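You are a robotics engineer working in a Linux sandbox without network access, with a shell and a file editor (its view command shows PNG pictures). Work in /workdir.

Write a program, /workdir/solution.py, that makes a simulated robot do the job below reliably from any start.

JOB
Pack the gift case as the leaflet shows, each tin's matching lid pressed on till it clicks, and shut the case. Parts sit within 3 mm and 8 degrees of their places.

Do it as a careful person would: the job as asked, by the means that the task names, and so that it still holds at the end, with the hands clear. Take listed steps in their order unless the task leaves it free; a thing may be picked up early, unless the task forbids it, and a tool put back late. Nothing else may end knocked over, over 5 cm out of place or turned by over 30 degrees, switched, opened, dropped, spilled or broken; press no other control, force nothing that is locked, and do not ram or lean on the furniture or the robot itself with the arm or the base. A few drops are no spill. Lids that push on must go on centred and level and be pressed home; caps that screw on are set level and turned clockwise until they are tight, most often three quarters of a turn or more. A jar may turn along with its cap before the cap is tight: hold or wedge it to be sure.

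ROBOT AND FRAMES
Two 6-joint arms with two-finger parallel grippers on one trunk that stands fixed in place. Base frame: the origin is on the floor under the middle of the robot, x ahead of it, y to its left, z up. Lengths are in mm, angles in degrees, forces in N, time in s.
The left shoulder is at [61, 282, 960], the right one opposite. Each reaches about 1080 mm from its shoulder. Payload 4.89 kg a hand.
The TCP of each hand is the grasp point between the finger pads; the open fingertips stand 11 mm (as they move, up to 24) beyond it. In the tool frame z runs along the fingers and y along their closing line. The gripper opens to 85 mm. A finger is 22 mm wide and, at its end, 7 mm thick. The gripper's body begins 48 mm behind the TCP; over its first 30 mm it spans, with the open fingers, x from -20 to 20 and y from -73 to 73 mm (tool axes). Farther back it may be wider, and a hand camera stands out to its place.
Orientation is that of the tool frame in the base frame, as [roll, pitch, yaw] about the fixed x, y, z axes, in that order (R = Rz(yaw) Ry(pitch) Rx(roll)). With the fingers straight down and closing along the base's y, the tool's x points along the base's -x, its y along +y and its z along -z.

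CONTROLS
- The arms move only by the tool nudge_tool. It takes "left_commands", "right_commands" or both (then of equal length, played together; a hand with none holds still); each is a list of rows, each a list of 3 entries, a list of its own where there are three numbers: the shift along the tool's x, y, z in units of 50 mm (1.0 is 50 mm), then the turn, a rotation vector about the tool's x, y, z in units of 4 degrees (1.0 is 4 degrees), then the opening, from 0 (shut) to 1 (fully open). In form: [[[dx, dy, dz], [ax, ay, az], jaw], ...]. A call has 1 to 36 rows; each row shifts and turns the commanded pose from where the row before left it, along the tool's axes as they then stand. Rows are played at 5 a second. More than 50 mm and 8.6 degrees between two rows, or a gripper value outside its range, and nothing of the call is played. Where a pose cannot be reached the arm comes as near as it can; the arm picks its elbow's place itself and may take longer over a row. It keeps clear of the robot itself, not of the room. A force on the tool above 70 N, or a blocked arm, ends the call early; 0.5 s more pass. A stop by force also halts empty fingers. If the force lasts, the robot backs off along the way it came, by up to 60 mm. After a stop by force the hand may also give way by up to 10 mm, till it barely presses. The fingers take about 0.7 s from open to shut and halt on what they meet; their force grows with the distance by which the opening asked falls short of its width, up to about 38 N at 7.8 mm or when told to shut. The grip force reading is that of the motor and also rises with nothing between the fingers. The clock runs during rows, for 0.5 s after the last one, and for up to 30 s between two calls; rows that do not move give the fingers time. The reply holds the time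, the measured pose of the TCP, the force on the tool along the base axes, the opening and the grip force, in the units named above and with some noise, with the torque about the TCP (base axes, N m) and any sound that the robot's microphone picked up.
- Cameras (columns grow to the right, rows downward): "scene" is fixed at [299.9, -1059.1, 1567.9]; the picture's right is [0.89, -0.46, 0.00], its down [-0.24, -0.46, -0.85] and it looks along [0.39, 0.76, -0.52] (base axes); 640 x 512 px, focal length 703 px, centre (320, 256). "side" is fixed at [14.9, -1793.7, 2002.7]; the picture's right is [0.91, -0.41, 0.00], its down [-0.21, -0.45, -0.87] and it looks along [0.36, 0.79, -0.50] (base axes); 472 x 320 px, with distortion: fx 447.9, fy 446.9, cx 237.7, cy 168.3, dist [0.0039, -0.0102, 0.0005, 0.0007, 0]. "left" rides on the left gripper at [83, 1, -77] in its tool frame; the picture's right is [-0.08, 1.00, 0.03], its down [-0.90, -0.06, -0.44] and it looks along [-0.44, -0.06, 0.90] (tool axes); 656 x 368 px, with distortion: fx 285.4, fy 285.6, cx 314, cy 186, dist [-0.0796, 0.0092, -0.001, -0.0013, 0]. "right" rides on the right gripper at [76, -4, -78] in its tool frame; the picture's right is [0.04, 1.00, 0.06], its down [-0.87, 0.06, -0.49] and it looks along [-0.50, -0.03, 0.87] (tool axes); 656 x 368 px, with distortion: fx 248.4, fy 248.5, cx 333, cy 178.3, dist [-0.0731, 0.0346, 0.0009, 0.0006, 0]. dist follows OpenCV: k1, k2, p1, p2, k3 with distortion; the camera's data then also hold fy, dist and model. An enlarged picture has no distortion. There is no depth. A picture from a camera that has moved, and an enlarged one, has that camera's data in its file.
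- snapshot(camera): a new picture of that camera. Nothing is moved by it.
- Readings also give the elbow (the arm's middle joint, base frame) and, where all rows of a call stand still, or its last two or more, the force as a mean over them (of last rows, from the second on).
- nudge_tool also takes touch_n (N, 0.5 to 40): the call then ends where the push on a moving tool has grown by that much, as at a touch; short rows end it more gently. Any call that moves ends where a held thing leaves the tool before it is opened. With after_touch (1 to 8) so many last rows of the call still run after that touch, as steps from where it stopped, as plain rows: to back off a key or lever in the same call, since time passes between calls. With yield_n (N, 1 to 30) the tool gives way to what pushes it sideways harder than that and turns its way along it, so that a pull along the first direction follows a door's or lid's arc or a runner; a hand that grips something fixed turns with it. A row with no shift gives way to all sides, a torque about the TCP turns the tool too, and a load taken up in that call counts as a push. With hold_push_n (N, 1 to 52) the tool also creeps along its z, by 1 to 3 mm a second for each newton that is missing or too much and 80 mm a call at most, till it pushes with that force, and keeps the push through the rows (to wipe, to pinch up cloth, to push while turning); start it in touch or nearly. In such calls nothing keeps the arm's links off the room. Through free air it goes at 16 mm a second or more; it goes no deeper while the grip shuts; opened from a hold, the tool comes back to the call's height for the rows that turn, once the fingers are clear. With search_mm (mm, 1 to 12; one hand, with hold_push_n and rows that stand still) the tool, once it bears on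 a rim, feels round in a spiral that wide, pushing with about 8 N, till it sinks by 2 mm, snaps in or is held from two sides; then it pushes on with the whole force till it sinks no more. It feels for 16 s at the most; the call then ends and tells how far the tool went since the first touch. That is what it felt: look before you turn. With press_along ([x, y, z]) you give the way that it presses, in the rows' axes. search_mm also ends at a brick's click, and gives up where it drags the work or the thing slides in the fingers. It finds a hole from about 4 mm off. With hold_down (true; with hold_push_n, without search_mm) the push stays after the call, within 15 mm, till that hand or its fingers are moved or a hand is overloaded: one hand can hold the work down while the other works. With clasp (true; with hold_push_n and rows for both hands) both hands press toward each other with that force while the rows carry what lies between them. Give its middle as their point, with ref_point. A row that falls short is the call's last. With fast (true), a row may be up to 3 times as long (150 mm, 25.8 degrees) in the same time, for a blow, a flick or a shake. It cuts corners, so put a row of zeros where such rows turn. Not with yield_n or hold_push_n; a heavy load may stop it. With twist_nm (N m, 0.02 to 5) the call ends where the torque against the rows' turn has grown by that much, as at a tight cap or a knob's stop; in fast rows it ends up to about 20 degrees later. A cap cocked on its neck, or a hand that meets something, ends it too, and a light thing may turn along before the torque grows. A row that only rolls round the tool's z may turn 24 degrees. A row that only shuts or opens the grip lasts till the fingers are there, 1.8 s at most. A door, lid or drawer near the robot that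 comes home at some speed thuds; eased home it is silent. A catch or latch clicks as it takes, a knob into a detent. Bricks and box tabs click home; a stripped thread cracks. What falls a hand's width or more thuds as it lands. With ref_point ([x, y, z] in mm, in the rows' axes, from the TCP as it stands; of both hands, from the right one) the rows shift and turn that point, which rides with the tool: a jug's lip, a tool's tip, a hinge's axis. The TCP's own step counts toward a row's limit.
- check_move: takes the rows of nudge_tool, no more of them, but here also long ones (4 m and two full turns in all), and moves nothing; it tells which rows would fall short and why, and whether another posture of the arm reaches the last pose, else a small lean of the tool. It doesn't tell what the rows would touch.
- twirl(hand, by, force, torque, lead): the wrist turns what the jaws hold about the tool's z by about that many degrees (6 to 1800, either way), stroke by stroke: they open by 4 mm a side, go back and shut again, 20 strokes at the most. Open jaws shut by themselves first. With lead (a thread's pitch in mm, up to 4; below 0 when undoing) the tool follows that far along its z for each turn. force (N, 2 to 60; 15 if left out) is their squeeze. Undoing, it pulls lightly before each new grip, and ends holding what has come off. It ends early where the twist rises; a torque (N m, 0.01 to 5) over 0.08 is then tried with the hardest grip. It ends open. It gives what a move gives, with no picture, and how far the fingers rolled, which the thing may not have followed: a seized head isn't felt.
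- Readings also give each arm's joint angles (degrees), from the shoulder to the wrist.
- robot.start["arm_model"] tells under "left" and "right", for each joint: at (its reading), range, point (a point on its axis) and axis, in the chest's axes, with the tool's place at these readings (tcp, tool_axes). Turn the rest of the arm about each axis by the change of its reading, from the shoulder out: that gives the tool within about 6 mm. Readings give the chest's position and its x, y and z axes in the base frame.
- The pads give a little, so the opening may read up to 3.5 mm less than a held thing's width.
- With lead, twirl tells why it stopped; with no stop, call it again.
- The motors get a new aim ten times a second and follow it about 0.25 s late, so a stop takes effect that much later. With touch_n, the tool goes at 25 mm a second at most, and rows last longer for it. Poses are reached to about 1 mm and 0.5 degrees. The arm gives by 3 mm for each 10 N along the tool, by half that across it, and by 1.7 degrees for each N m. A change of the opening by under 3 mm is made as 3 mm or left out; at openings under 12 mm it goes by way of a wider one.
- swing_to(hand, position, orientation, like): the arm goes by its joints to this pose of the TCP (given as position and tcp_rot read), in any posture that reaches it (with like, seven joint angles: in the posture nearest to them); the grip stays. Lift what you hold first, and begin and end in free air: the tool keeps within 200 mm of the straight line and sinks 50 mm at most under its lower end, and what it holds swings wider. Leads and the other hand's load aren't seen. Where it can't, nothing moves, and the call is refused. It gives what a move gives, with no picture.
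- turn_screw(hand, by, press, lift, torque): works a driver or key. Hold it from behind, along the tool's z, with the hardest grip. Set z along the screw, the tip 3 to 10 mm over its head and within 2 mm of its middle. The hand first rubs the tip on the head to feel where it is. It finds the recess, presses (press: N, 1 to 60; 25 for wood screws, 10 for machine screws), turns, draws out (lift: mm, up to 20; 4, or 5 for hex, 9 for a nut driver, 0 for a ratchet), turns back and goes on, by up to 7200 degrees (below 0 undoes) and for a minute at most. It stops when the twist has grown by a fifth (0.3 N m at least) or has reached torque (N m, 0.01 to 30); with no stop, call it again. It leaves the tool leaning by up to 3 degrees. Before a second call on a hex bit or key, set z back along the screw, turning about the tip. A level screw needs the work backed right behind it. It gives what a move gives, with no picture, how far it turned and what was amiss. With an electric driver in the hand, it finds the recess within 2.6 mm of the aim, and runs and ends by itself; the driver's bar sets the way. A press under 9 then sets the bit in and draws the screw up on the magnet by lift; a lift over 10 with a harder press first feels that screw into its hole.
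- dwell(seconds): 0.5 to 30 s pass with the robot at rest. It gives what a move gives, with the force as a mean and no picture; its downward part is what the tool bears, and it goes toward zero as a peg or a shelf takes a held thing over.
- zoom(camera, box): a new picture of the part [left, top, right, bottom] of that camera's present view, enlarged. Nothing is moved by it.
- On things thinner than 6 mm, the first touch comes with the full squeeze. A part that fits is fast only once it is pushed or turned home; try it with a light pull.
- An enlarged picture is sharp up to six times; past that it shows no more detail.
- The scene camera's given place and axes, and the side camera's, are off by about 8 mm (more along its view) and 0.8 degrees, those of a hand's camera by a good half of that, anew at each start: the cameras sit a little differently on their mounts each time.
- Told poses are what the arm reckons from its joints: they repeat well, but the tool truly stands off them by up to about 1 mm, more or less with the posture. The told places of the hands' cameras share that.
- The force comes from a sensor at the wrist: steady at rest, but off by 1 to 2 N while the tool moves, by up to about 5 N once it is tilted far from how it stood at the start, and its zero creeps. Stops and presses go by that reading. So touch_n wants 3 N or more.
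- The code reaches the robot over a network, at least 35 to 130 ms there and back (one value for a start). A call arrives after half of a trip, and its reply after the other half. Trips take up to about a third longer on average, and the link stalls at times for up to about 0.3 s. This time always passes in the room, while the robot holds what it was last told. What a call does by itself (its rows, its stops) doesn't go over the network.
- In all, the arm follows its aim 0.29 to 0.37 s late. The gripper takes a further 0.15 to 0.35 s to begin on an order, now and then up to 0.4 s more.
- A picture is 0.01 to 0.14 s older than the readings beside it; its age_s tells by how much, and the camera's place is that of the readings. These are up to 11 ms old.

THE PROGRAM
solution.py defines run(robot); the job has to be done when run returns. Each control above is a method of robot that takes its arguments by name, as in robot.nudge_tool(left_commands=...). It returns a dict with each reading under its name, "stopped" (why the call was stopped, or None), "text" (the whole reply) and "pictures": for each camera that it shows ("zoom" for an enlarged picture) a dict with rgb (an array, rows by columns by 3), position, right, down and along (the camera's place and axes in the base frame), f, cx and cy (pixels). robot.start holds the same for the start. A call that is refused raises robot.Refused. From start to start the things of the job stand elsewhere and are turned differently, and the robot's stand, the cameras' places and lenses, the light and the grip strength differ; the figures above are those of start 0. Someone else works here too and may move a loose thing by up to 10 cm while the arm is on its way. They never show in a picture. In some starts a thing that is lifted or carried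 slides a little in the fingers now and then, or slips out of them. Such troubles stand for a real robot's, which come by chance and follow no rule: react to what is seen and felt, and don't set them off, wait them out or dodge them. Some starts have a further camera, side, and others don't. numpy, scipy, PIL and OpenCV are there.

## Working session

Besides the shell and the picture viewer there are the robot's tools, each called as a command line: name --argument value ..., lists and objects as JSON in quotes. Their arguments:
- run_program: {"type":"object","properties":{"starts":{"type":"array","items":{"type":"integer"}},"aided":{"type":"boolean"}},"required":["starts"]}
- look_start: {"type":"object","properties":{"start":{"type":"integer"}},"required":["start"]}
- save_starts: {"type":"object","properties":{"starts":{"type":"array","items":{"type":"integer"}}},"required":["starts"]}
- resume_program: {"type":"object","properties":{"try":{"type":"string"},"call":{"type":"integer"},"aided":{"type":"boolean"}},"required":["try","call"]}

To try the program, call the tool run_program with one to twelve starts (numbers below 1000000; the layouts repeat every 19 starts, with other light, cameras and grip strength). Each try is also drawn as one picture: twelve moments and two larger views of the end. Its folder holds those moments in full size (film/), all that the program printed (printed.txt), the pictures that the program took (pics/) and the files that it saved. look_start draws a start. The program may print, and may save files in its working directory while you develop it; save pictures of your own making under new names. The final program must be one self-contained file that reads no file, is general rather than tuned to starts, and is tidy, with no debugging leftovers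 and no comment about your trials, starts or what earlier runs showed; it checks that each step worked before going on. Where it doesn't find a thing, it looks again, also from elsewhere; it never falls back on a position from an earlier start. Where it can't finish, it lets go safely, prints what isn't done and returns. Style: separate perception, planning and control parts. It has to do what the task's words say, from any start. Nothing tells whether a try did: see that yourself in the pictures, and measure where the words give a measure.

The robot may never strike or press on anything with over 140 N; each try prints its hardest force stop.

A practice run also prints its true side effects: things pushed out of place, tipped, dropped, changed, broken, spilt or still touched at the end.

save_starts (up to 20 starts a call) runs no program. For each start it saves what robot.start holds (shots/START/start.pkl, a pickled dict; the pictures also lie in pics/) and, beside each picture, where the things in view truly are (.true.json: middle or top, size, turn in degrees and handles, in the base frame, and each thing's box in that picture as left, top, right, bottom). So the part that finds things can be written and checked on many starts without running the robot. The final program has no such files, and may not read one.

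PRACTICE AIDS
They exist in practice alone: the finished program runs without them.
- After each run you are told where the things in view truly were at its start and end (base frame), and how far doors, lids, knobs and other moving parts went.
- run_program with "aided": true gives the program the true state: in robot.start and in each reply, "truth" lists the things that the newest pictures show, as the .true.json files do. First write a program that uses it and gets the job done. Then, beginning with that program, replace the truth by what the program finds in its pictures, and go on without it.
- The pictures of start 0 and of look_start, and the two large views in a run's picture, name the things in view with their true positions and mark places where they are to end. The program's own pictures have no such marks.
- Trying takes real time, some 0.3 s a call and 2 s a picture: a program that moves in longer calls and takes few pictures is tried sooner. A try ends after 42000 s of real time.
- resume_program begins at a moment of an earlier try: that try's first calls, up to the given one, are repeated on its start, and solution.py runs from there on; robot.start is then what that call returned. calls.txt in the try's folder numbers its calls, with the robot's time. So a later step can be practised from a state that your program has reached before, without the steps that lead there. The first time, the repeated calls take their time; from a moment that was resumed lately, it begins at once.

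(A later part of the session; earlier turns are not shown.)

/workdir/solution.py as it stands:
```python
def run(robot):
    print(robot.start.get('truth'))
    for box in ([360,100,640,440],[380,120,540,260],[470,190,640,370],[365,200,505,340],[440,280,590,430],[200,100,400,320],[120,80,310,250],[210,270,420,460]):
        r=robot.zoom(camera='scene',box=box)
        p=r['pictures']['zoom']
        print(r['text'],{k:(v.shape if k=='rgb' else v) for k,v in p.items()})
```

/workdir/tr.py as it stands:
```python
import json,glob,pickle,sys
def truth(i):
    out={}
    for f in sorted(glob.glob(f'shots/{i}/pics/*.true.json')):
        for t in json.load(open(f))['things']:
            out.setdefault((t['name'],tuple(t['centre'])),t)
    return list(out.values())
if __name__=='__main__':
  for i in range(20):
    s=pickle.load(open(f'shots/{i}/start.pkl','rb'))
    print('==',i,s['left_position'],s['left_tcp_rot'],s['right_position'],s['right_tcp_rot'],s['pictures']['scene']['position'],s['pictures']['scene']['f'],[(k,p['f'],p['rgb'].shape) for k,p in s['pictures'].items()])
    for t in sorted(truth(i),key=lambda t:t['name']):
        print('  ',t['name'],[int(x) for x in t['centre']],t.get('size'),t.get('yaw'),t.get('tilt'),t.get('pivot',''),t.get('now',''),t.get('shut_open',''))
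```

run_program --starts '[1]' --aided true

```text
start 1: the program ran to its end; ended at 1 s after 8 calls; force stops 0; side effects: none; picture: runs/002_start1/film.png
truly, at the start (base frame, mm): gift case middle [787.0, 166.0, 750.0], turned -74.0 degrees; gift tin middle [874.0, 493.0, 758.0], turned -68.0 degrees; gift tin middle [573.0, 454.0, 758.0], turned 132.0 degrees; gift tin middle [656.0, 354.0, 758.0], turned -78.0 degrees; gift tin middle [588.0, 371.0, 758.0], turned -143.0 degrees; gift tin middle [651.0, 538.0, 758.0], turned -58.0 degrees; tea infuser middle [760.0, 427.0, 757.0], turned 101.0 degrees; sand timer middle [875.0, 555.0, 760.0], turned -102.0 degrees; bamboo scoop middle [853.0, -19.0, 745.0], turned 115.0 degrees; gift tin lid middle [668.0, 59.0, 742.0], turned 9.0 degrees; gift tin lid middle [863.0, -248.0, 742.0], turned -7.0 degrees; gift tin lid middle [614.0, 251.0, 742.0], turned -37.0 degrees; gift tin lid middle [678.0, -140.0, 742.0], turned -159.0 degrees; gift tin lid middle [810.0, -160.0, 742.0], turned 60.0 degrees
truly, at the end (base frame, mm): gift case middle [787.0, 166.0, 750.0], turned -74.0 degrees; gift tin middle [874.0, 493.0, 758.0], turned -68.0 degrees; gift tin middle [573.0, 454.0, 758.0], turned 132.0 degrees; gift tin middle [656.0, 354.0, 758.0], turned -78.0 degrees; gift tin middle [588.0, 371.0, 758.0], turned -143.0 degrees; gift tin middle [651.0, 538.0, 758.0], turned -58.0 degrees; tea infuser middle [760.0, 427.0, 757.0], turned 101.0 degrees; sand timer middle [875.0, 555.0, 760.0], turned -102.0 degrees; bamboo scoop middle [853.0, -19.0, 745.0], turned 115.0 degrees; gift tin lid middle [668.0, 59.0, 742.0], turned 9.0 degrees; gift tin lid middle [863.0, -248.0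, 742.0], turned -7.0 degrees; gift tin lid middle [614.0, 251.0, 742.0], turned -37.0 degrees; gift tin lid middle [678.0, -140.0, 742.0], turned -159.0 degrees; gift tin lid middle [810.0, -160.0, 742.0], turned 60.0 degrees
9.0, 49.0, 11.0], 'yaw': 60.0, 'tilt': 0, 'foot_top_z': [736.0, 748.0]}]
1.51 times; it has an f, cx and cy of its own {'position': array([ 705.4, -460.3, 1683.4]), 'right': array([ 0.9591, -0.2831,  0.    ]), 'down': array([-0.2377, -0.8054, -0.543 ]), 'along': array([ 0.1537,  0.5208, -0.8397]), 'f': 838.8, 'cx': 158.1, 'cy': 234.9, 'age_s': 0.043, 'rgb': (512, 640, 3)}
3.66 times; it has an f, cx and cy of its own {'position': array([ 705.4, -460.3, 1683.4]), 'right': array([ 0.9591, -0.2831,  0.    ]), 'down': array([-0.2377, -0.8054, -0.543 ]), 'along': array([ 0.1537,  0.5208, -0.8397]), 'f': 2037.1, 'cx': -192.0, 'cy': 497.4, 'age_s': 0.026, 'rgb': (512, 640, 3)}
2.84 times; it has an f, cx and cy of its own {'position': array([ 705.4, -460.3, 1683.4]), 'right': array([ 0.9591, -0.2831,  0.    ]), 'down': array([-0.2377, -0.8054, -0.543 ]), 'along': array([ 0.1537,  0.5208, -0.8397]), 'f': 1584.4, 'cx': -270.2, 'cy': 187.7, 'age_s': 0.025, 'rgb': (512, 640, 3)}
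3.66 times; it has an f, cx and cy of its own {'position': array([ 705.4, -460.3, 1683.4]), 'right': array([ 0.9591, -0.2831,  0.    ]), 'down': array([-0.2377, -0.8054, -0.543 ]), 'along': array([ 0.1537,  0.5208, -0.8397]), 'f': 2037.1, 'cx': -100.6, 'cy': 204.8, 'age_s': 0.035, 'rgb': (512, 640, 3)}
3.41 times; it has an f, cx and cy of its own {'position': array([ 705.4, -460.3, 1683.4]), 'right': array([ 0.9591, -0.2831,  0.    ]), 'down': array([-0.2377, -0.8054, -0.543 ]), 'along': array([ 0.1537,  0.5208, -0.8397]), 'f': 1901.3, 'cx': -345.6, 'cy': -81.9, 'age_s': 0.021, 'rgb': (512, 640, 3)}
2.33 times; it has an f, cx and cy of its own {'position': array([ 705.4, -460.3, 1683.4]), 'right': array([ 0.9591, -0.2831,  0.    ]), 'down': array([-0.2377, -0.8054, -0.543 ]), 'along': array([ 0.1537,  0.5208, -0.8397]), 'f': 1296.3, 'cx': 366.5, 'cy': 363.1, 'age_s': 0.037, 'rgb': (512, 640, 3)}
3.01 times; it has an f, cx and cy of its own {'position': array([ 705.4, -460.3, 1683.4]), 'right': array([ 0.9591, -0.2831,  0.    ]), 'down': array([-0.2377, -0.8054, -0.543 ]), 'along': array([ 0.1537,  0.5208, -0.8397]), 'f': 1677.6, 'cx': 636.2, 'cy': 530.1, 'age_s': 0.043, 'rgb': (512, 640, 3)}
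2.69 times; it has an f, cx and cy of its own {'position': array([ 705.4, -460.3, 1683.4]), 'right': array([ 0.9591, -0.2831,  0.    ]), 'down': array([-0.2377, -0.8054, -0.543 ]), 'along': array([ 0.1537,  0.5208, -0.8397]), 'f': 1501.0, 'cx': 333.5, 'cy': -37.7, 'age_s': 0.029, 'rgb': (512, 640, 3)}
```

```bash
cd /workdir; ls -R runs/002_start1; cat > mont.py <<'E'
import sys,cv2,numpy as np
def mont(files,out,cols=2,scale=1.0):
    ims=[cv2.imread(f) if isinstance(f,str) else f for f in files]
    h=max(i.shape[0] for i in ims); w=max(i.shape[1] for i in ims)
    ims=[cv2.copyMakeBorder(i,0,h-i.shape[0],0,w-i.shape[1],cv2.BORDER_CONSTANT) for i in ims]
    while len(ims)%cols: ims.append(np.zeros_like(ims[0]))
    m=np.vstack([np.hstack(ims[i:i+cols]) for i in range(0,len(ims),cols)])
    if scale!=1: m=cv2.resize(m,None,fx=scale,fy=scale,interpolation=cv2.INTER_AREA if scale<1 else cv2.INTER_CUBIC)
    cv2.imwrite(out,m)
if __name__=='__main__':
    mont(sys.argv[3:],'view/m.png',int(sys.argv[1]),float(sys.argv[2]))
E
python3 mont.py 3 1 runs/002_start1/pics/*zoom*.png
```

```text
runs/002_start1:
calls.txt
film
film.png
pics
printed.txt
solution.py

runs/002_start1/film:
00_0s.png
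01_0s.png
02_0s.png
03_0s.png
04_0s.png
05_0s.png
06_1s.png
07_1s.png
08_1s.png
09_1s.png
10_1s.png
11_1s.png

runs/002_start1/pics:
000_left.json
000_left.png
000_right.json
000_right.png
000_scene.json
000_scene.png
000_side.json
000_side.png
001_zoom.json
001_zoom.png
002_zoom.json
002_zoom.png
003_zoom.json
003_zoom.png
004_zoom.json
004_zoom.png
005_zoom.json
005_zoom.png
006_zoom.json
006_zoom.png
007_zoom.json
007_zoom.png
008_zoom.json
008_zoom.png
```

View /workdir/view/m.png

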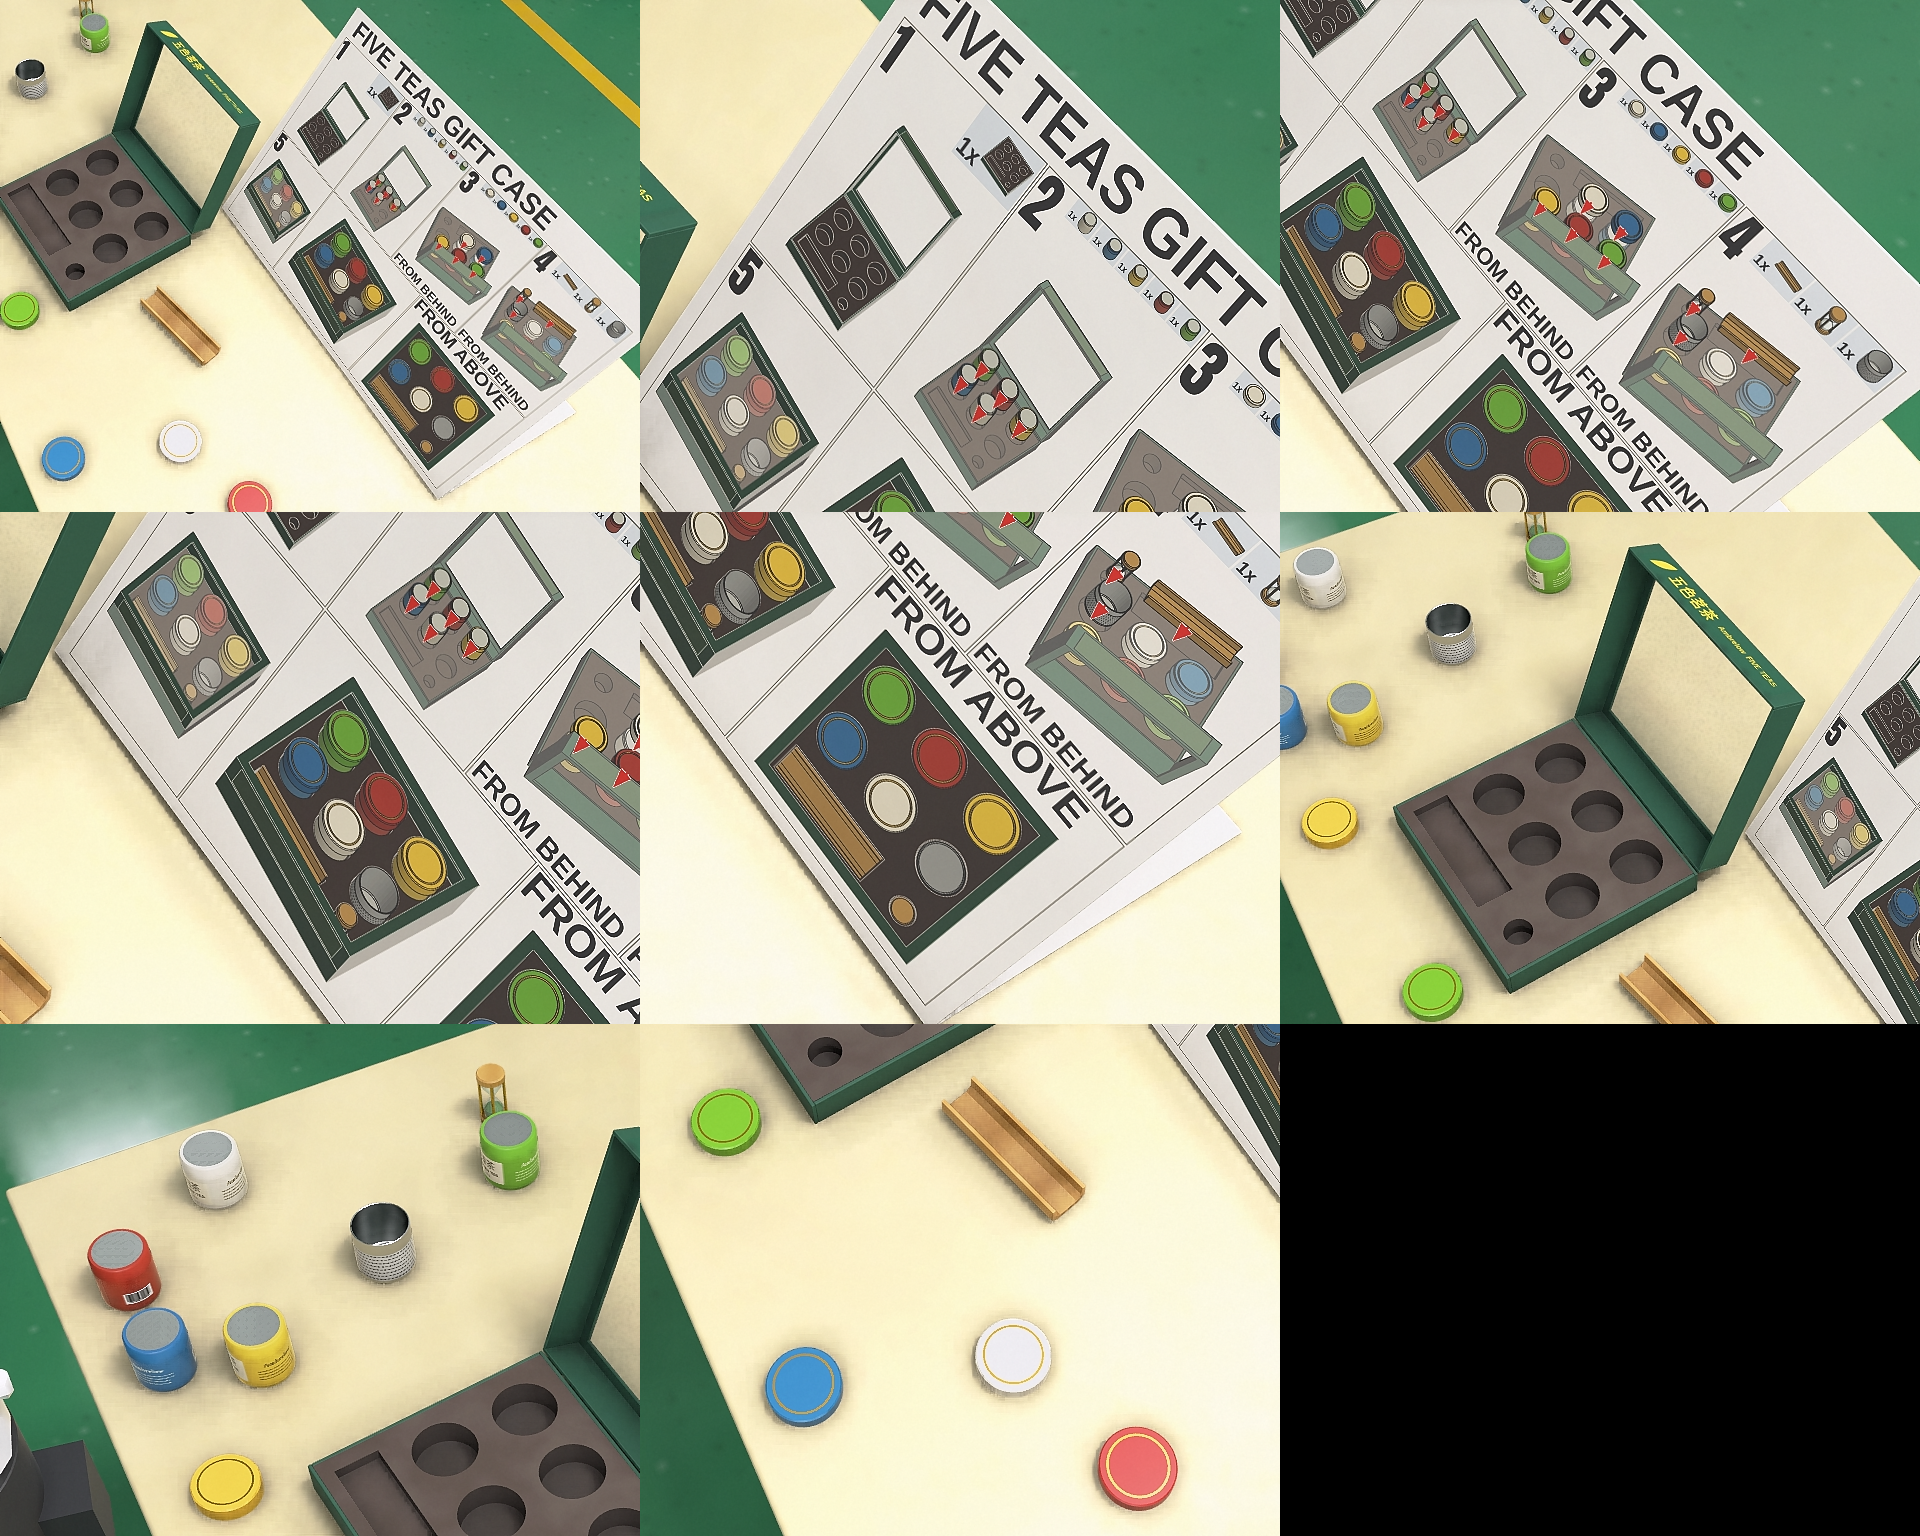

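```bash
cd /workdir
mkdir -p exp; cat > exp/lib.py <<'E'
import numpy as np, cv2, pickle, time
from scipy.spatial.transform import Rotation as Rot
def pose(r,h):
    return np.array(r[h+'_position'],float), Rot.from_euler('xyz',r[h+'_tcp_rot'],degrees=True).as_matrix()
def toolR(yaw,tilt=0):
    """yaw: heading of -x of the tool; tilt: fingers lean toward that heading"""
    return (Rot.from_euler('z',yaw,degrees=True)*Rot.from_euler('y',-tilt,degrees=True)).as_matrix()@np.diag([-1.,1,-1])
class A:
    def __init__(s,robot,h):
        s.robot=robot; s.h=h; s.r=robot.start; s.jaw=min(1,s.r[h+'_opening']/85)
    def rows(s,p,R,jaw,step=40,turn=7):
        p0,R0=pose(s.r,s.h)
        rv=Rot.from_matrix(R0.T@R).as_rotvec()
        n=int(max(1,np.ceil(np.linalg.norm(p-p0)/step),np.ceil(np.degrees(np.linalg.norm(rv))/turn)))
        rows=[];Rc=R0
        for i in range(n):
            rows.append([(Rc.T@(p-p0)/n/50).tolist(),(np.degrees(rv)/n/4).tolist(),jaw])
            Rc=Rc@Rot.from_rotvec(rv/n).as_matrix()
        return rows
    def go(s,p=None,R=None,jaw=None,step=40,turn=7,say=True,**kw):
        p0,R0=pose(s.r,s.h)
        p=p0 if p is None else np.array(p,float); R=R0 if R is None else R
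        if jaw is not None: s.jaw=jaw
        rows=s.rows(p,R,s.jaw,step,turn)
        for i in range(0,len(rows),36):
            s.r=s.robot.nudge_tool(**{s.h+'_commands':rows[i:i+36]},**kw)
            if s.r['stopped']: break
        if say: s.say('go %s'%np.round(p,1))
        return s.r
    def grip(s,jaw,n=1):
        s.jaw=jaw
        s.r=s.robot.nudge_tool(**{s.h+'_commands':[[[0,0,0],[0,0,0],jaw]]*n}); s.say('grip %.2f'%jaw); return s.r
    def say(s,t):
        r=s.r;h=s.h
        extra={k:v for k,v in r.items() if not k.startswith(('left','right','chest')) and k not in('text','pictures','truth','clock','stopped')}
        print(t,'| t',r['clock'],r[h+'_position'],r[h+'_tcp_rot'],'F',r[h+'_wrist_force'],'o',r[h+'_opening'],r[h+'_grip_force'],r['stopped'] or '',extra or '',list(r['pictures']) or '')
    def snap(s): return s.robot.snapshot(camera=s.h)
    def zoom_at(s,cam,P,half):
        c=cam; d=np.array(P)-c['position']; z=d@c['along']
        u=c['cx']+c['f']*(d@c['right'])/z; v=c['cy']+c['f']*(d@c['down'])/z; w=c['f']*half/z
        H,W=c['rgb'].shape[:2]
        return [int(max(0,u-w*1.25)),int(max(0,v-w)),int(min(W,u+w*1.25)),int(min(H,v+w))]
E
cat > exp/e1.py <<'E'
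def run(robot):
    L=A(robot,'left'); R=A(robot,'right')
    sc=robot.start['pictures']['scene']
    # gripper from the side
    R.go([700,-150,900],toolR(0)); print(R.r['text'])
    robot.zoom(camera='scene',box=R.zoom_at(sc,[700,-150,980],130))
    R.go([700,-150,900],toolR(90)); 
    robot.zoom(camera='scene',box=R.zoom_at(sc,[700,-150,980],130))
    R.grip(0.6)
    robot.zoom(camera='scene',box=R.zoom_at(sc,[700,-150,940],75))
    R.grip(0.0)
    robot.zoom(camera='scene',box=R.zoom_at(sc,[700,-150,940],75))
    r=R.snap(); print(r['text'], r.keys())
    R.grip(1)
    R.go([794,-63,830],toolR(0)); R.snap()
    r=robot.zoom(camera='right',box=[230,100,430,260]); print(r['text'],r.keys(),{k:(v.shape if k=='rgb' else v) for k,v in r['pictures']['zoom'].items()})
    r=robot.zoom(camera='right',box=[0,0,656,368]); print(r['text'],{k:(v.shape if k=='rgb' else v) for k,v in r['pictures']['zoom'].items()})
    L.go([800,146,900],toolR(-11)); L.snap()
    L.go([644,342,850],toolR(0)); L.snap()
    robot.zoom(camera='left',box=[230,100,430,260])
    L.go([850,300,1100],toolR(0,-25)); L.snap()
    L.go([800,300,1100],toolR(0,0)); L.snap()
    print(robot.check_move(left_commands=[[[-8,0,0],[0,0,0],1]])['text'])
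E
cat exp/lib.py exp/e1.py > solution.py
```

```text
(no output)
```

run_program --starts '[3]' --aided true

```text
start 3: the program ran to its end; ended at 25 s after 24 calls; force stops 0; side effects: none; picture: runs/003_start3/film.png
truly, at the start (base frame, mm): gift case middle [794.0, 146.0, 748.0], turned -101.0 degrees; gift tin middle [756.0, 476.0, 757.0], turned -146.0 degrees; gift tin middle [827.0, 480.0, 757.0], turned -110.0 degrees; gift tin middle [675.0, 436.0, 757.0], turned 106.0 degrees; gift tin middle [969.0, 295.0, 757.0], turned -74.0 degrees; gift tin middle [644.0, 342.0, 757.0], turned -50.0 degrees; tea infuser middle [875.0, 413.0, 756.0], turned -162.0 degrees; sand timer middle [815.0, 319.0, 759.0], turned -51.0 degrees; bamboo scoop middle [981.0, -106.0, 743.0], turned 129.0 degrees; gift tin lid middle [792.0, -188.0, 740.0], turned -33.0 degrees; gift tin lid middle [874.0, -97.0, 740.0], turned -175.0 degrees; gift tin lid middle [906.0, -169.0, 740.0], turned 180.0 degrees; gift tin lid middle [688.0, -58.0, 740.0], turned -94.0 degrees; gift tin lid middle [794.0, -63.0, 740.0], turned -126.0 degrees; gift case lid middle [948.0, 115.0, 846.0], turned to 110.0 degrees (shut 0.0, open 110.0)
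truly, at the end (base frame, mm): gift case middle [794.0, 146.0, 748.0], turned -101.0 degrees; gift tin middle [756.0, 476.0, 757.0], turned -146.0 degrees; gift tin middle [827.0, 480.0, 757.0], turned -110.0 degrees; gift tin middle [675.0, 436.0, 757.0], turned 106.0 degrees; gift tin middle [969.0, 295.0, 757.0], turned -74.0 degrees; gift tin middle [644.0, 342.0, 757.0], turned -50.0 degrees; tea infuser middle [875.0, 413.0, 756.0], turned -162.0 degrees; sand timer middle [815.0, 319.0, 759.0], turned -51.0 degrees; bamboo scoop middle [981.0, -106.0, 743.0], turned 129.0 degrees; gift tin lid middle [792.0, -188.0, 740.0], turned -33.0 degrees; gift tin lid middle [874.0, -97.0, 740.0], turned -175.0 degrees; gift tin lid middle [906.0, -169.0, 740.0], turned 180.0 degrees; gift tin lid middle [688.0, -58.0, 740.0], turned -94.0 degrees; gift tin lid middle [794.0, -63.0, 740.0], turned -126.0 degrees; gift case lid middle [948.0, 115.0, 846.0], turned to 110.0 degrees (shut 0.0, open 110.0); leaflet middle [1169.0, -173.0, 872.0], turned -84.0 degrees
truly, parts that move: gift case lid turns from 0 (shut) to 110 (open) degrees: 110 at the start, 110 to 110 on the way, 110 at the end
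t_torque: [-0.02, 0.0, 0.0]
left_opening: 85.1
left_grip_force: 0.1
left_joint angles: [-9.7, 19.6, 0.0, 83.6, 103.2, 90.0, -9.6]
left_elbow: [202.0, 437.1, 1360.1]
right_position: [700.3, -150.7, 900.0]
right_tcp_rot: [-180.0, 0.0, -180.0]
right_wrist_force: [0.0, 0.2, 0.2]
right_ft_torque: [-0.02, -0.01, 0.0]
right_opening: 85.1
right_grip_force: 0.1
right_joint angles: [11.7, 32.9, 0.0, 83.5, 116.4, 90.0, 11.7]
right_elbow: [285.0, -366.0, 1317.1]
right joints allow a turn about the tool's z of: [160.0, -180.0]
chest position: [-0.1, 0.1, 959.9]
chest axes: [[1.0, 0.0, 0.0001], [0.0, 1.0, 0.0], [-0.0001, 0.0, 1.0]]
go [ 700. -150.  900.] | t 5.1 [699.5, -149.7, 899.9] [-180.0, 0.0, -89.9] F [0.0, -0.3, -0.5] o 85.1 0.1   
grip 0.60 | t 6.5 [699.5, -149.7, 899.9] [-180.0, 0.0, -90.0] F [-0.1, -0.3, -0.6] o 51.1 0.0   
grip 0.00 | t 8.3 [699.5, -149.7, 899.9] [-180.0, 0.0, -90.0] F [0.1, -0.2, -0.6] o 0.0 24.3   
taken dict_keys(['stopped', 'text', 'taken', 'truth', 'pictures'])
grip 1.00 | t 10.3 [699.5, -149.7, 899.9] [-180.0, 0.0, -90.0] F [0.1, -0.5, -0.4] o 85.1 0.1   
go [794. -63. 830.] | t 13.6 [794.2, -63.0, 830.0] [-179.8, -0.1, -179.9] F [-0.1, -1.2, 0.4] o 85.1 0.1   
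2.30 times; it has an f, cx and cy of its own dict_keys(['stopped', 'text', '2.30 times; it has an f, cx and cy of its own', 'truth', 'pictures']) {'position': array([714.1, -61.7, 907.9]), 'right': array([0.0841, 0.9955, 0.0432]), 'down': array([ 0.8718, -0.0945,  0.4806]), 'along': array([ 0.4825, -0.0028, -0.8758]), 'f': 642.4, 'cx': 348.2, 'cy': 187.8, 'age_s': 0.022, 'rgb': (373, 656, 3)}
0.93 times; it has an f, cx and cy of its own {'position': array([714. , -61.8, 907.9]), 'right': array([0.0839, 0.9955, 0.0432]), 'down': array([ 0.8718, -0.0944,  0.4806]), 'along': array([ 0.4825, -0.0027, -0.8758]), 'f': 259.6, 'cx': 337.7, 'cy': 184.1, 'age_s': 0.035, 'rgb': (373, 656, 3)}
go [800. 146. 900.] | t 17.1 [800.2, 146.4, 900.1] [179.8, 0.1, 169.0] F [-0.5, -0.1, 0.3] o 85.1 0.0   
go [644. 342. 850.] | t 20.1 [644.2, 340.7, 849.2] [-179.7, -0.2, 179.8] F [-0.3, -0.1, -0.1] o 85.1 0.0   
go [ 850.  300. 1100.] | t 22.9 [809.9, 307.4, 1053.0] [179.7, -20.0, -179.9] F [0.2, -0.1, -0.1] o 85.1 0.0   
go [ 800.  300. 1100.] | t 24.4 [800.3, 300.4, 1098.9] [-179.8, -0.3, -180.0] F [-0.3, 0.6, -0.3] o 85.1 0.1   
left hand would fall short: row 1 (row 1: joint 3 at its end (1 is at the shoulder); short by 315.0 mm and 0.0 degrees; no clear posture reaches the last pose from here)
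```

```bash
cd /workdir; head -c 700 runs/003_start3/printed.txt; cat runs/003_start3/calls.txt | cut -c1-150 | head -8; ls runs/003_start3/pics/*.png; python3 mont.py 3 1 $(ls runs/003_start3/pics/*.png | tail -n +5 | head -6); cp view/m.png view/m1.png;  python3 mont.py 3 1 $(ls runs/003_start3/pics/*.png | tail -n +11)
```

```text
go [ 700. -150.  900.] | t 1.7 [700.3, -150.7, 900.0] [-180.0, 0.0, -180.0] F [0.0, 0.2, 0.2] o 85.1 0.1   
clock: 1.7
left_position: [698.1, 393.0, 1028.7]
left_tcp_rot: [-180.0, 0.0, -180.0]
left_wrist_force: [-0.1, 0.1, 0.4]
left_ft_torque: [-0.02, 0.0, 0.0]
left_opening: 85.1
left_grip_force: 0.1
left_joint angles: [-9.7, 19.6, 0.0, 83.6, 103.2, 90.0, -9.6]
left_elbow: [202.0, 437.1, 1360.1]
right_position: [700.3, -150.7, 900.0]
right_tcp_rot: [-180.0, 0.0, -180.0]
right_wrist_force: [0.0, 0.2, 0.2]
right_ft_torque: [-0.02, -0.01, 0.0]
right_opening: 85.1
right_grip_force: 0.1
right_joint angles: [11.7, 32.9, 0.0, 83.5, 116.4, 90.0, 11.7]
right_elbow: [285.0, -366.0, 1317.1]
right joint1 1.7 s nudge_tool
2 1.8 s zoom
3 5.1 s nudge_tool
4 5.2 s zoom
5 6.5 s nudge_tool
6 6.6 s zoom
7 8.3 s nudge_tool
8 8.3 s zoom
runs/003_start3/pics/000_left.png
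runs/003_start3/pics/000_right.png
runs/003_start3/pics/000_scene.png
runs/003_start3/pics/000_side.png
runs/003_start3/pics/002_zoom.png
runs/003_start3/pics/005_zoom.png
runs/003_start3/pics/007_zoom.png
runs/003_start3/pics/009_zoom.png
runs/003_start3/pics/010_right.png
runs/003_start3/pics/014_right.png
runs/003_start3/pics/015_zoom.png
runs/003_start3/pics/016_zoom.png
runs/003_start3/pics/019_left.png
runs/003_start3/pics/021_left.png
runs/003_start3/pics/022_zoom.png
runs/003_start3/pics/025_left.png
runs/003_start3/pics/027_left.png
```

View /workdir/view/m1.png

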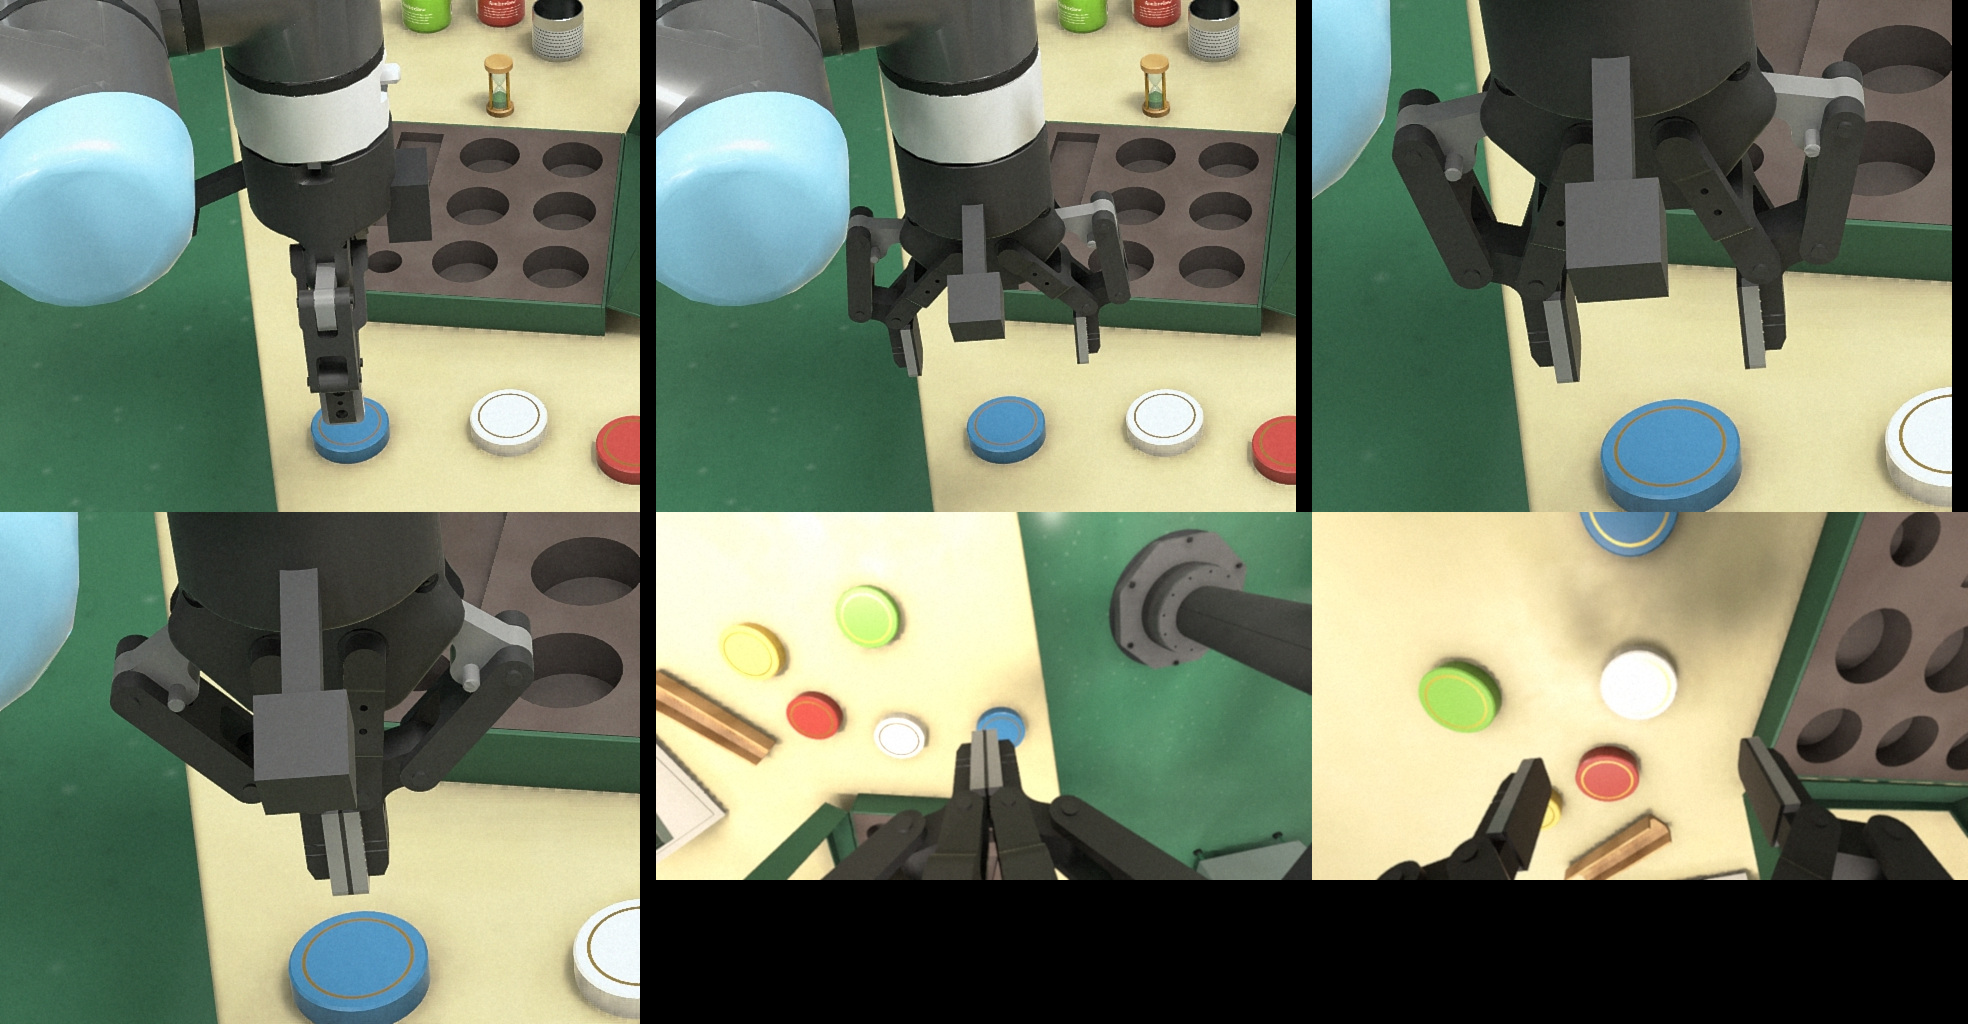

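View /workdir/view/m.png

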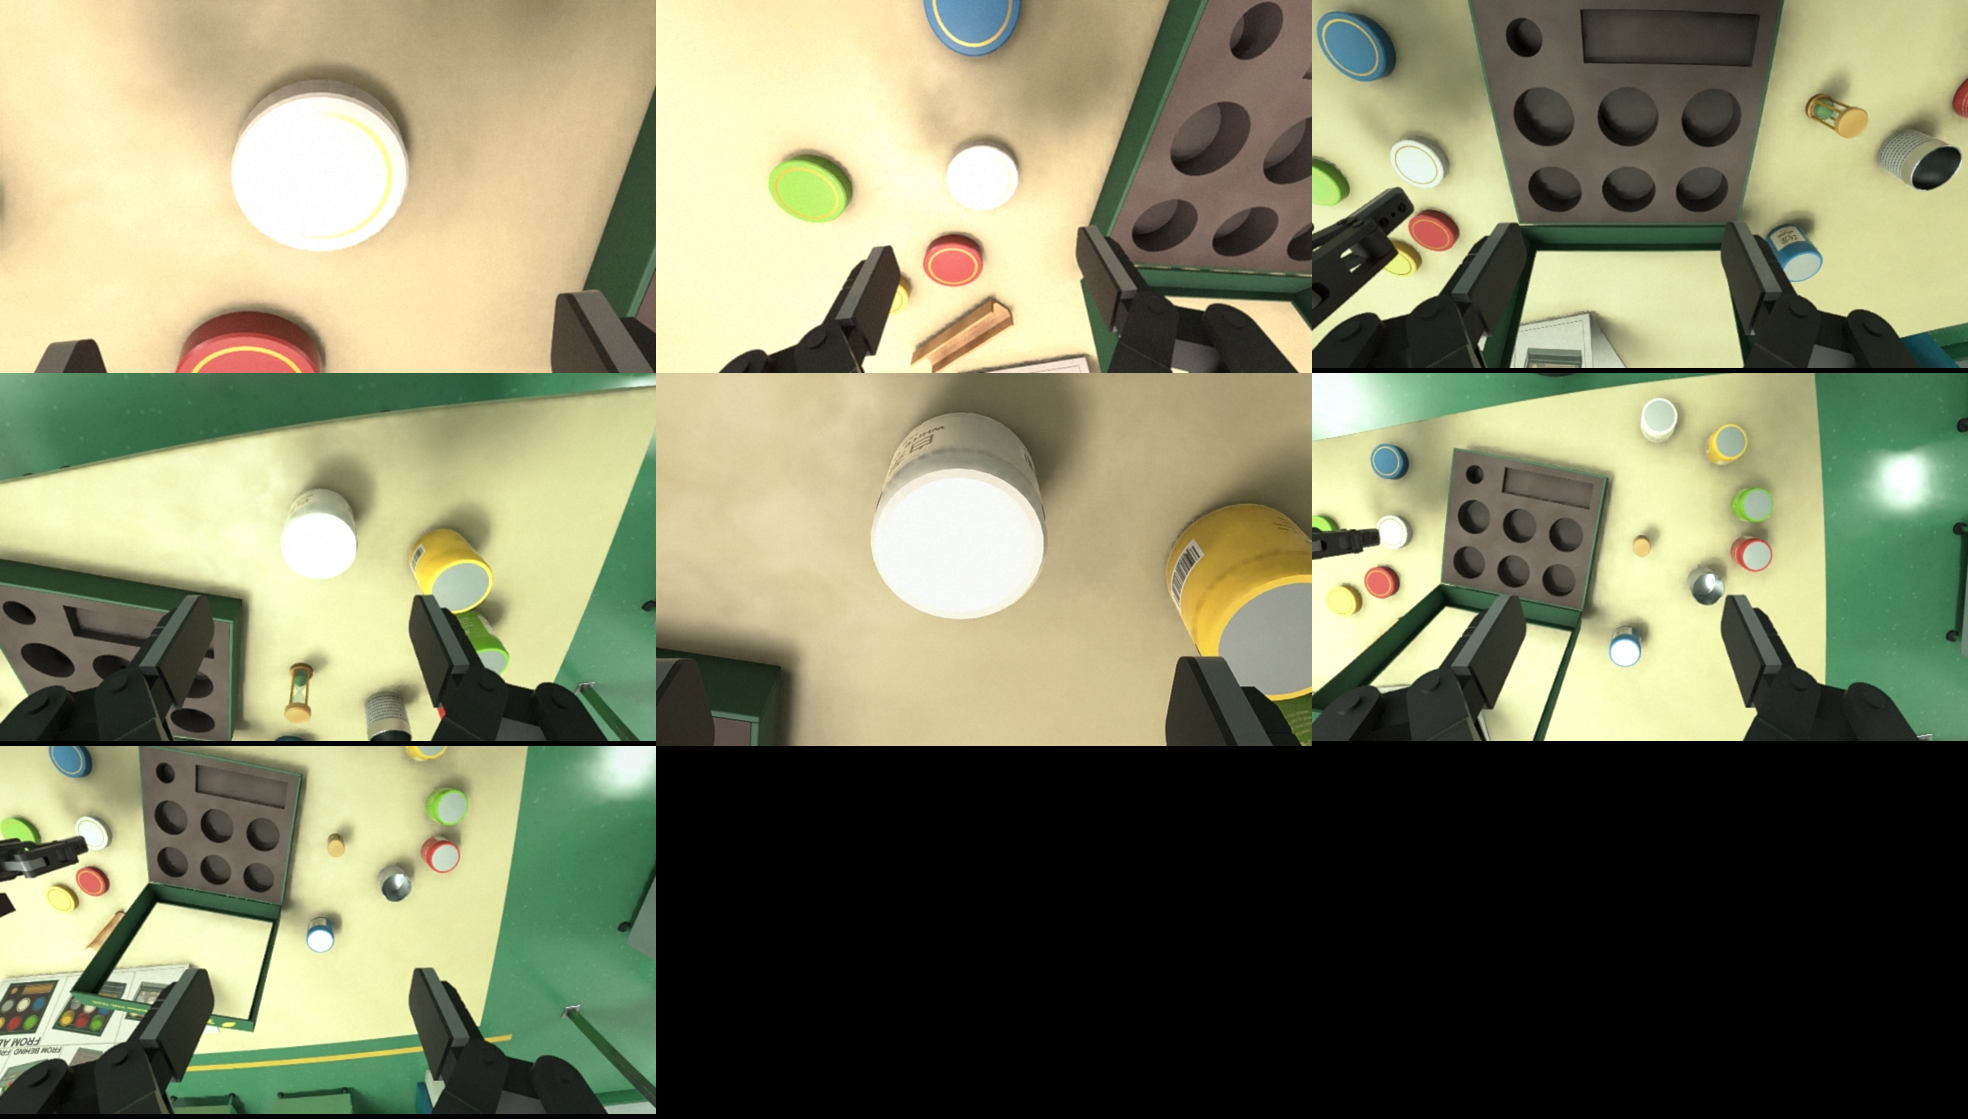

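```bash
cd /workdir; cat > exp/e2.py <<'E'
def run(robot):
    L=A(robot,'left'); R=A(robot,'right')
    sc=robot.start['pictures']['scene']
    data=[]
    def keep(a,r,tag):
        p=list(r['pictures'].values())[0]; data.append(dict(tag=tag,hand=a.h if a else None,pose=pose(a.r,a.h) if a else None,pic=p)); return p
    for P,h in (([644,342,757],45),([815,319,759],45),([875,413,756],45),([981,-106,743],70),([792,-188,740],40),([900,120,850],140),([870,20,770],60)):
        keep(None,robot.zoom(camera='scene',box=L.zoom_at(sc,P,h)),'scene')
    for p,yaw,tilt in (([790,146,940],-11,0),([780,146,1000],-11,-15),([790,120,1000],-101,0),([790,170,1000],79,0),([740,146,900],-11,0),([740,146,900],30,10)):
        L.go([p[0],p[1],1020],toolR(yaw,tilt),say=False)
        L.go(p,toolR(yaw,tilt)); L.grip(1); keep(L,L.snap(),'case')
    L.go([700,300,1000],toolR(0))
    # side views
    for P,yaw,half in (([644,342,757],20,40),([815,319,759],10,35),([875,413,756],20,40)):
        d=np.array([np.cos(np.radians(yaw)),np.sin(np.radians(yaw)),0])
        L.go(np.array(P)-d*45+[0,0,150],toolR(yaw,25)); L.grip(1)
        c=L.snap()['pictures']['left']; keep(L,robot.zoom(camera='left',box=L.zoom_at(c,P,half)),'side')
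    L.go([520,342,920],toolR(0,40))
    L.go([560,342,810],toolR(0,60)); L.grip(1)
    c=L.snap()['pictures']['left']; keep(L,robot.zoom(camera='left',box=L.zoom_at(c,[644,342,757],35)),'level')
    keep(L,robot.zoom(camera='left',box=L.zoom_at(c,[815,319,759],35)),'level')
    keep(L,robot.zoom(camera='left',box=L.zoom_at(c,[875,413,756],35)),'level')
    L.go([520,342,950],toolR(0,40))
    for P,yaw,half in (([792,-188,740],0,35),([981,-106,743],39,70)):
        d=np.array([np.cos(np.radians(yaw)),np.sin(np.radians(yaw)),0])
        R.go(np.array(P)-d*65+[0,0,110],toolR(yaw,20)); R.grip(1)
        c=R.snap()['pictures']['right']; keep(R,robot.zoom(camera='right',box=L.zoom_at(c,P,half)),'side')
    pickle.dump(data,open('e2.pkl','wb'))
E
cat exp/lib.py exp/e2.py > solution.py
```

```text
(no output)
```

run_program --starts '[3]' --aided true

```text
start 3: the program ran to its end; ended at 56 s after 60 calls; force stops 0; side effects: none; picture: runs/004_start3/film.png
truly, at the start (base frame, mm): gift case middle [794.0, 146.0, 748.0], turned -101.0 degrees; gift tin middle [756.0, 476.0, 757.0], turned -146.0 degrees; gift tin middle [827.0, 480.0, 757.0], turned -110.0 degrees; gift tin middle [675.0, 436.0, 757.0], turned 106.0 degrees; gift tin middle [969.0, 295.0, 757.0], turned -74.0 degrees; gift tin middle [644.0, 342.0, 757.0], turned -50.0 degrees; tea infuser middle [875.0, 413.0, 756.0], turned -162.0 degrees; sand timer middle [815.0, 319.0, 759.0], turned -51.0 degrees; bamboo scoop middle [981.0, -106.0, 743.0], turned 129.0 degrees; gift tin lid middle [792.0, -188.0, 740.0], turned -33.0 degrees; gift tin lid middle [874.0, -97.0, 740.0], turned -175.0 degrees; gift tin lid middle [906.0, -169.0, 740.0], turned 180.0 degrees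; gift tin lid middle [688.0, -58.0, 740.0], turned -94.0 degrees; gift tin lid middle [794.0, -63.0, 740.0], turned -126.0 degrees; gift case lid middle [948.0, 115.0, 846.0], turned to 110.0 degrees (shut 0.0, open 110.0)
truly, at the end (base frame, mm): gift case middle [794.0, 146.0, 748.0], turned -101.0 degrees; gift tin middle [756.0, 476.0, 757.0], turned -146.0 degrees; gift tin middle [827.0, 480.0, 757.0], turned -110.0 degrees; gift tin middle [675.0, 436.0, 757.0], turned 106.0 degrees; gift tin middle [969.0, 295.0, 757.0], turned -74.0 degrees; gift tin middle [644.0, 342.0, 757.0], turned -50.0 degrees; tea infuser middle [875.0, 413.0, 756.0], turned -162.0 degrees; sand timer middle [815.0, 319.0, 759.0], turned -51.0 degrees; bamboo scoop middle [981.0, -106.0, 743.0], turned 129.0 degrees; gift tin lid middle [792.0, -188.0, 740.0], turned -33.0 degrees; gift tin lid middle [874.0, -97.0, 740.0], turned -175.0 degrees; gift tin lid middle [906.0, -169.0, 740.0], turned 180.0 degrees; gift tin lid middle [688.0, -58.0, 740.0], turned -94.0 degrees; gift tin lid middle [794.0, -63.0, 740.0], turned -126.0 degrees; leaflet middle [1169.0, -173.0, 872.0], turned -84.0 degrees; gift case lid middle [948.0, 115.0, 846.0], turned to 110.0 degrees (shut 0.0, open 110.0)
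truly, parts that move: gift case lid turns from 0 (shut) to 110 (open) degrees: 110 at the start, 110 to 110 on the way, 110 at the end
, 0.1] o 85.1 0.0   
grip 1.00 | t 10.0 [779.5, 146.1, 1000.0] [180.0, -15.3, 169.3] F [0.7, 0.1, 0.4] o 85.1 0.0   
go [ 790.  120. 1000.] | t 14.5 [789.8, 119.9, 1000.0] [179.8, 0.0, 79.0] F [-0.5, 0.2, 0.4] o 85.1 0.0   
grip 1.00 | t 15.4 [789.8, 119.9, 999.7] [179.7, 0.0, 79.0] F [-0.5, 0.1, 0.1] o 85.1 0.1   
go [ 790.  170. 1000.] | t 19.6 [789.3, 141.1, 1009.5] [-179.5, -0.1, -6.6] F [-0.4, 0.1, 0.0] o 85.1 0.1   
grip 1.00 | t 20.6 [789.3, 141.2, 1009.5] [-179.5, -0.1, -6.6] F [-0.3, 0.0, -0.1] o 85.1 0.1   
go [740. 146. 900.] | t 28.0 [739.5, 145.7, 899.1] [-179.9, -0.2, 168.9] F [-0.3, -0.4, 0.6] o 85.1 0.1   
grip 1.00 | t 28.9 [739.5, 145.8, 899.6] [-179.9, -0.1, 168.9] F [-0.5, -0.3, 0.6] o 85.1 0.0   
go [740. 146. 900.] | t 32.6 [739.9, 146.3, 899.1] [180.0, 10.0, -150.3] F [0.0, 0.3, 0.1] o 85.1 0.0   
grip 1.00 | t 33.5 [739.9, 146.3, 899.4] [180.0, 10.0, -150.3] F [-0.4, 0.2, 0.1] o 85.1 0.0   
go [ 700.  300. 1000.] | t 35.5 [699.7, 299.5, 1000.8] [179.9, -0.1, -179.8] F [-0.2, -0.4, -0.1] o 85.1 0.0   
go [601.7 326.6 907. ] | t 37.1 [601.5, 327.5, 907.3] [180.0, 25.2, -160.2] F [-0.4, 0.7, 0.2] o 85.1 0.0   
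grip 1.00 | t 38.0 [601.9, 327.2, 907.3] [179.9, 25.1, -160.3] F [-0.4, 0.5, 0.5] o 85.1 0.1   
go [770.7 311.2 909. ] | t 39.9 [770.4, 311.3, 908.9] [179.9, 25.1, -170.0] F [-0.7, 0.1, 0.0] o 85.1 0.1   
grip 1.00 | t 40.8 [771.6, 311.4, 908.8] [179.9, 25.3, -169.9] F [-0.8, 0.0, -0.5] o 85.1 0.0   
go [832.7 397.6 906. ] | t 42.3 [832.4, 397.9, 905.7] [-179.8, 24.4, -160.2] F [-0.4, 0.3, -0.3] o 85.1 0.1   
grip 1.00 | t 43.2 [832.2, 397.5, 905.8] [-179.9, 24.6, -160.2] F [-0.7, 0.1, -0.3] o 85.1 0.1   
go [520. 342. 920.] | t 45.6 [519.7, 340.7, 919.4] [179.8, 40.4, -179.7] F [0.3, 0.2, -0.7] o 85.1 0.1   
go [560. 342. 810.] | t 46.9 [559.7, 341.8, 809.6] [-180.0, 59.4, 180.0] F [-0.6, -0.3, -0.5] o 85.1 0.0   
grip 1.00 | t 47.8 [559.8, 341.8, 809.5] [-180.0, 59.5, -179.9] F [-0.5, 0.1, -0.7] o 85.1 0.1   
go [520. 342. 950.] | t 49.7 [519.3, 343.1, 950.3] [179.9, 40.4, 179.6] F [-0.6, 0.1, -1.0] o 85.1 0.0   
go [ 727. -188.  850.] | t 51.8 [726.2, -188.2, 850.0] [-179.8, 19.8, 180.0] F [-0.3, 0.0, -1.2] o 85.1 0.0   
grip 1.00 | t 52.7 [726.3, -188.2, 850.0] [-179.8, 19.9, 180.0] F [-0.3, 0.3, -1.1] o 85.1 0.1   
go [ 930.5 -146.9  853. ] | t 54.9 [930.9, -147.0, 853.5] [179.8, 20.3, -141.1] F [-1.2, -0.1, 0.0] o 85.1 0.1   
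grip 1.00 | t 55.8 [930.8, -147.2, 853.4] [179.8, 20.2, -141.1] F [-1.2, -0.1, -0.2] o 85.1 0.1
```

```bash
cd /workdir; ls runs/004_start3/; python3 -c "
import pickle,mont
d=pickle.load(open('runs/004_start3/e2.pkl','rb'))
mont.mont([x['pic']['rgb'][:,:,::-1] for x in d if x['tag']=='scene'][:8],'view/m1.png',4,0.75)
mont.mont([x['pic']['rgb'][:,:,::-1] for x in d if x['tag'] in('side','level')],'view/m.png',3,1)
"
```

```text
calls.txt
e2.pkl
film
film.png
pics
printed.txt
solution.py
```

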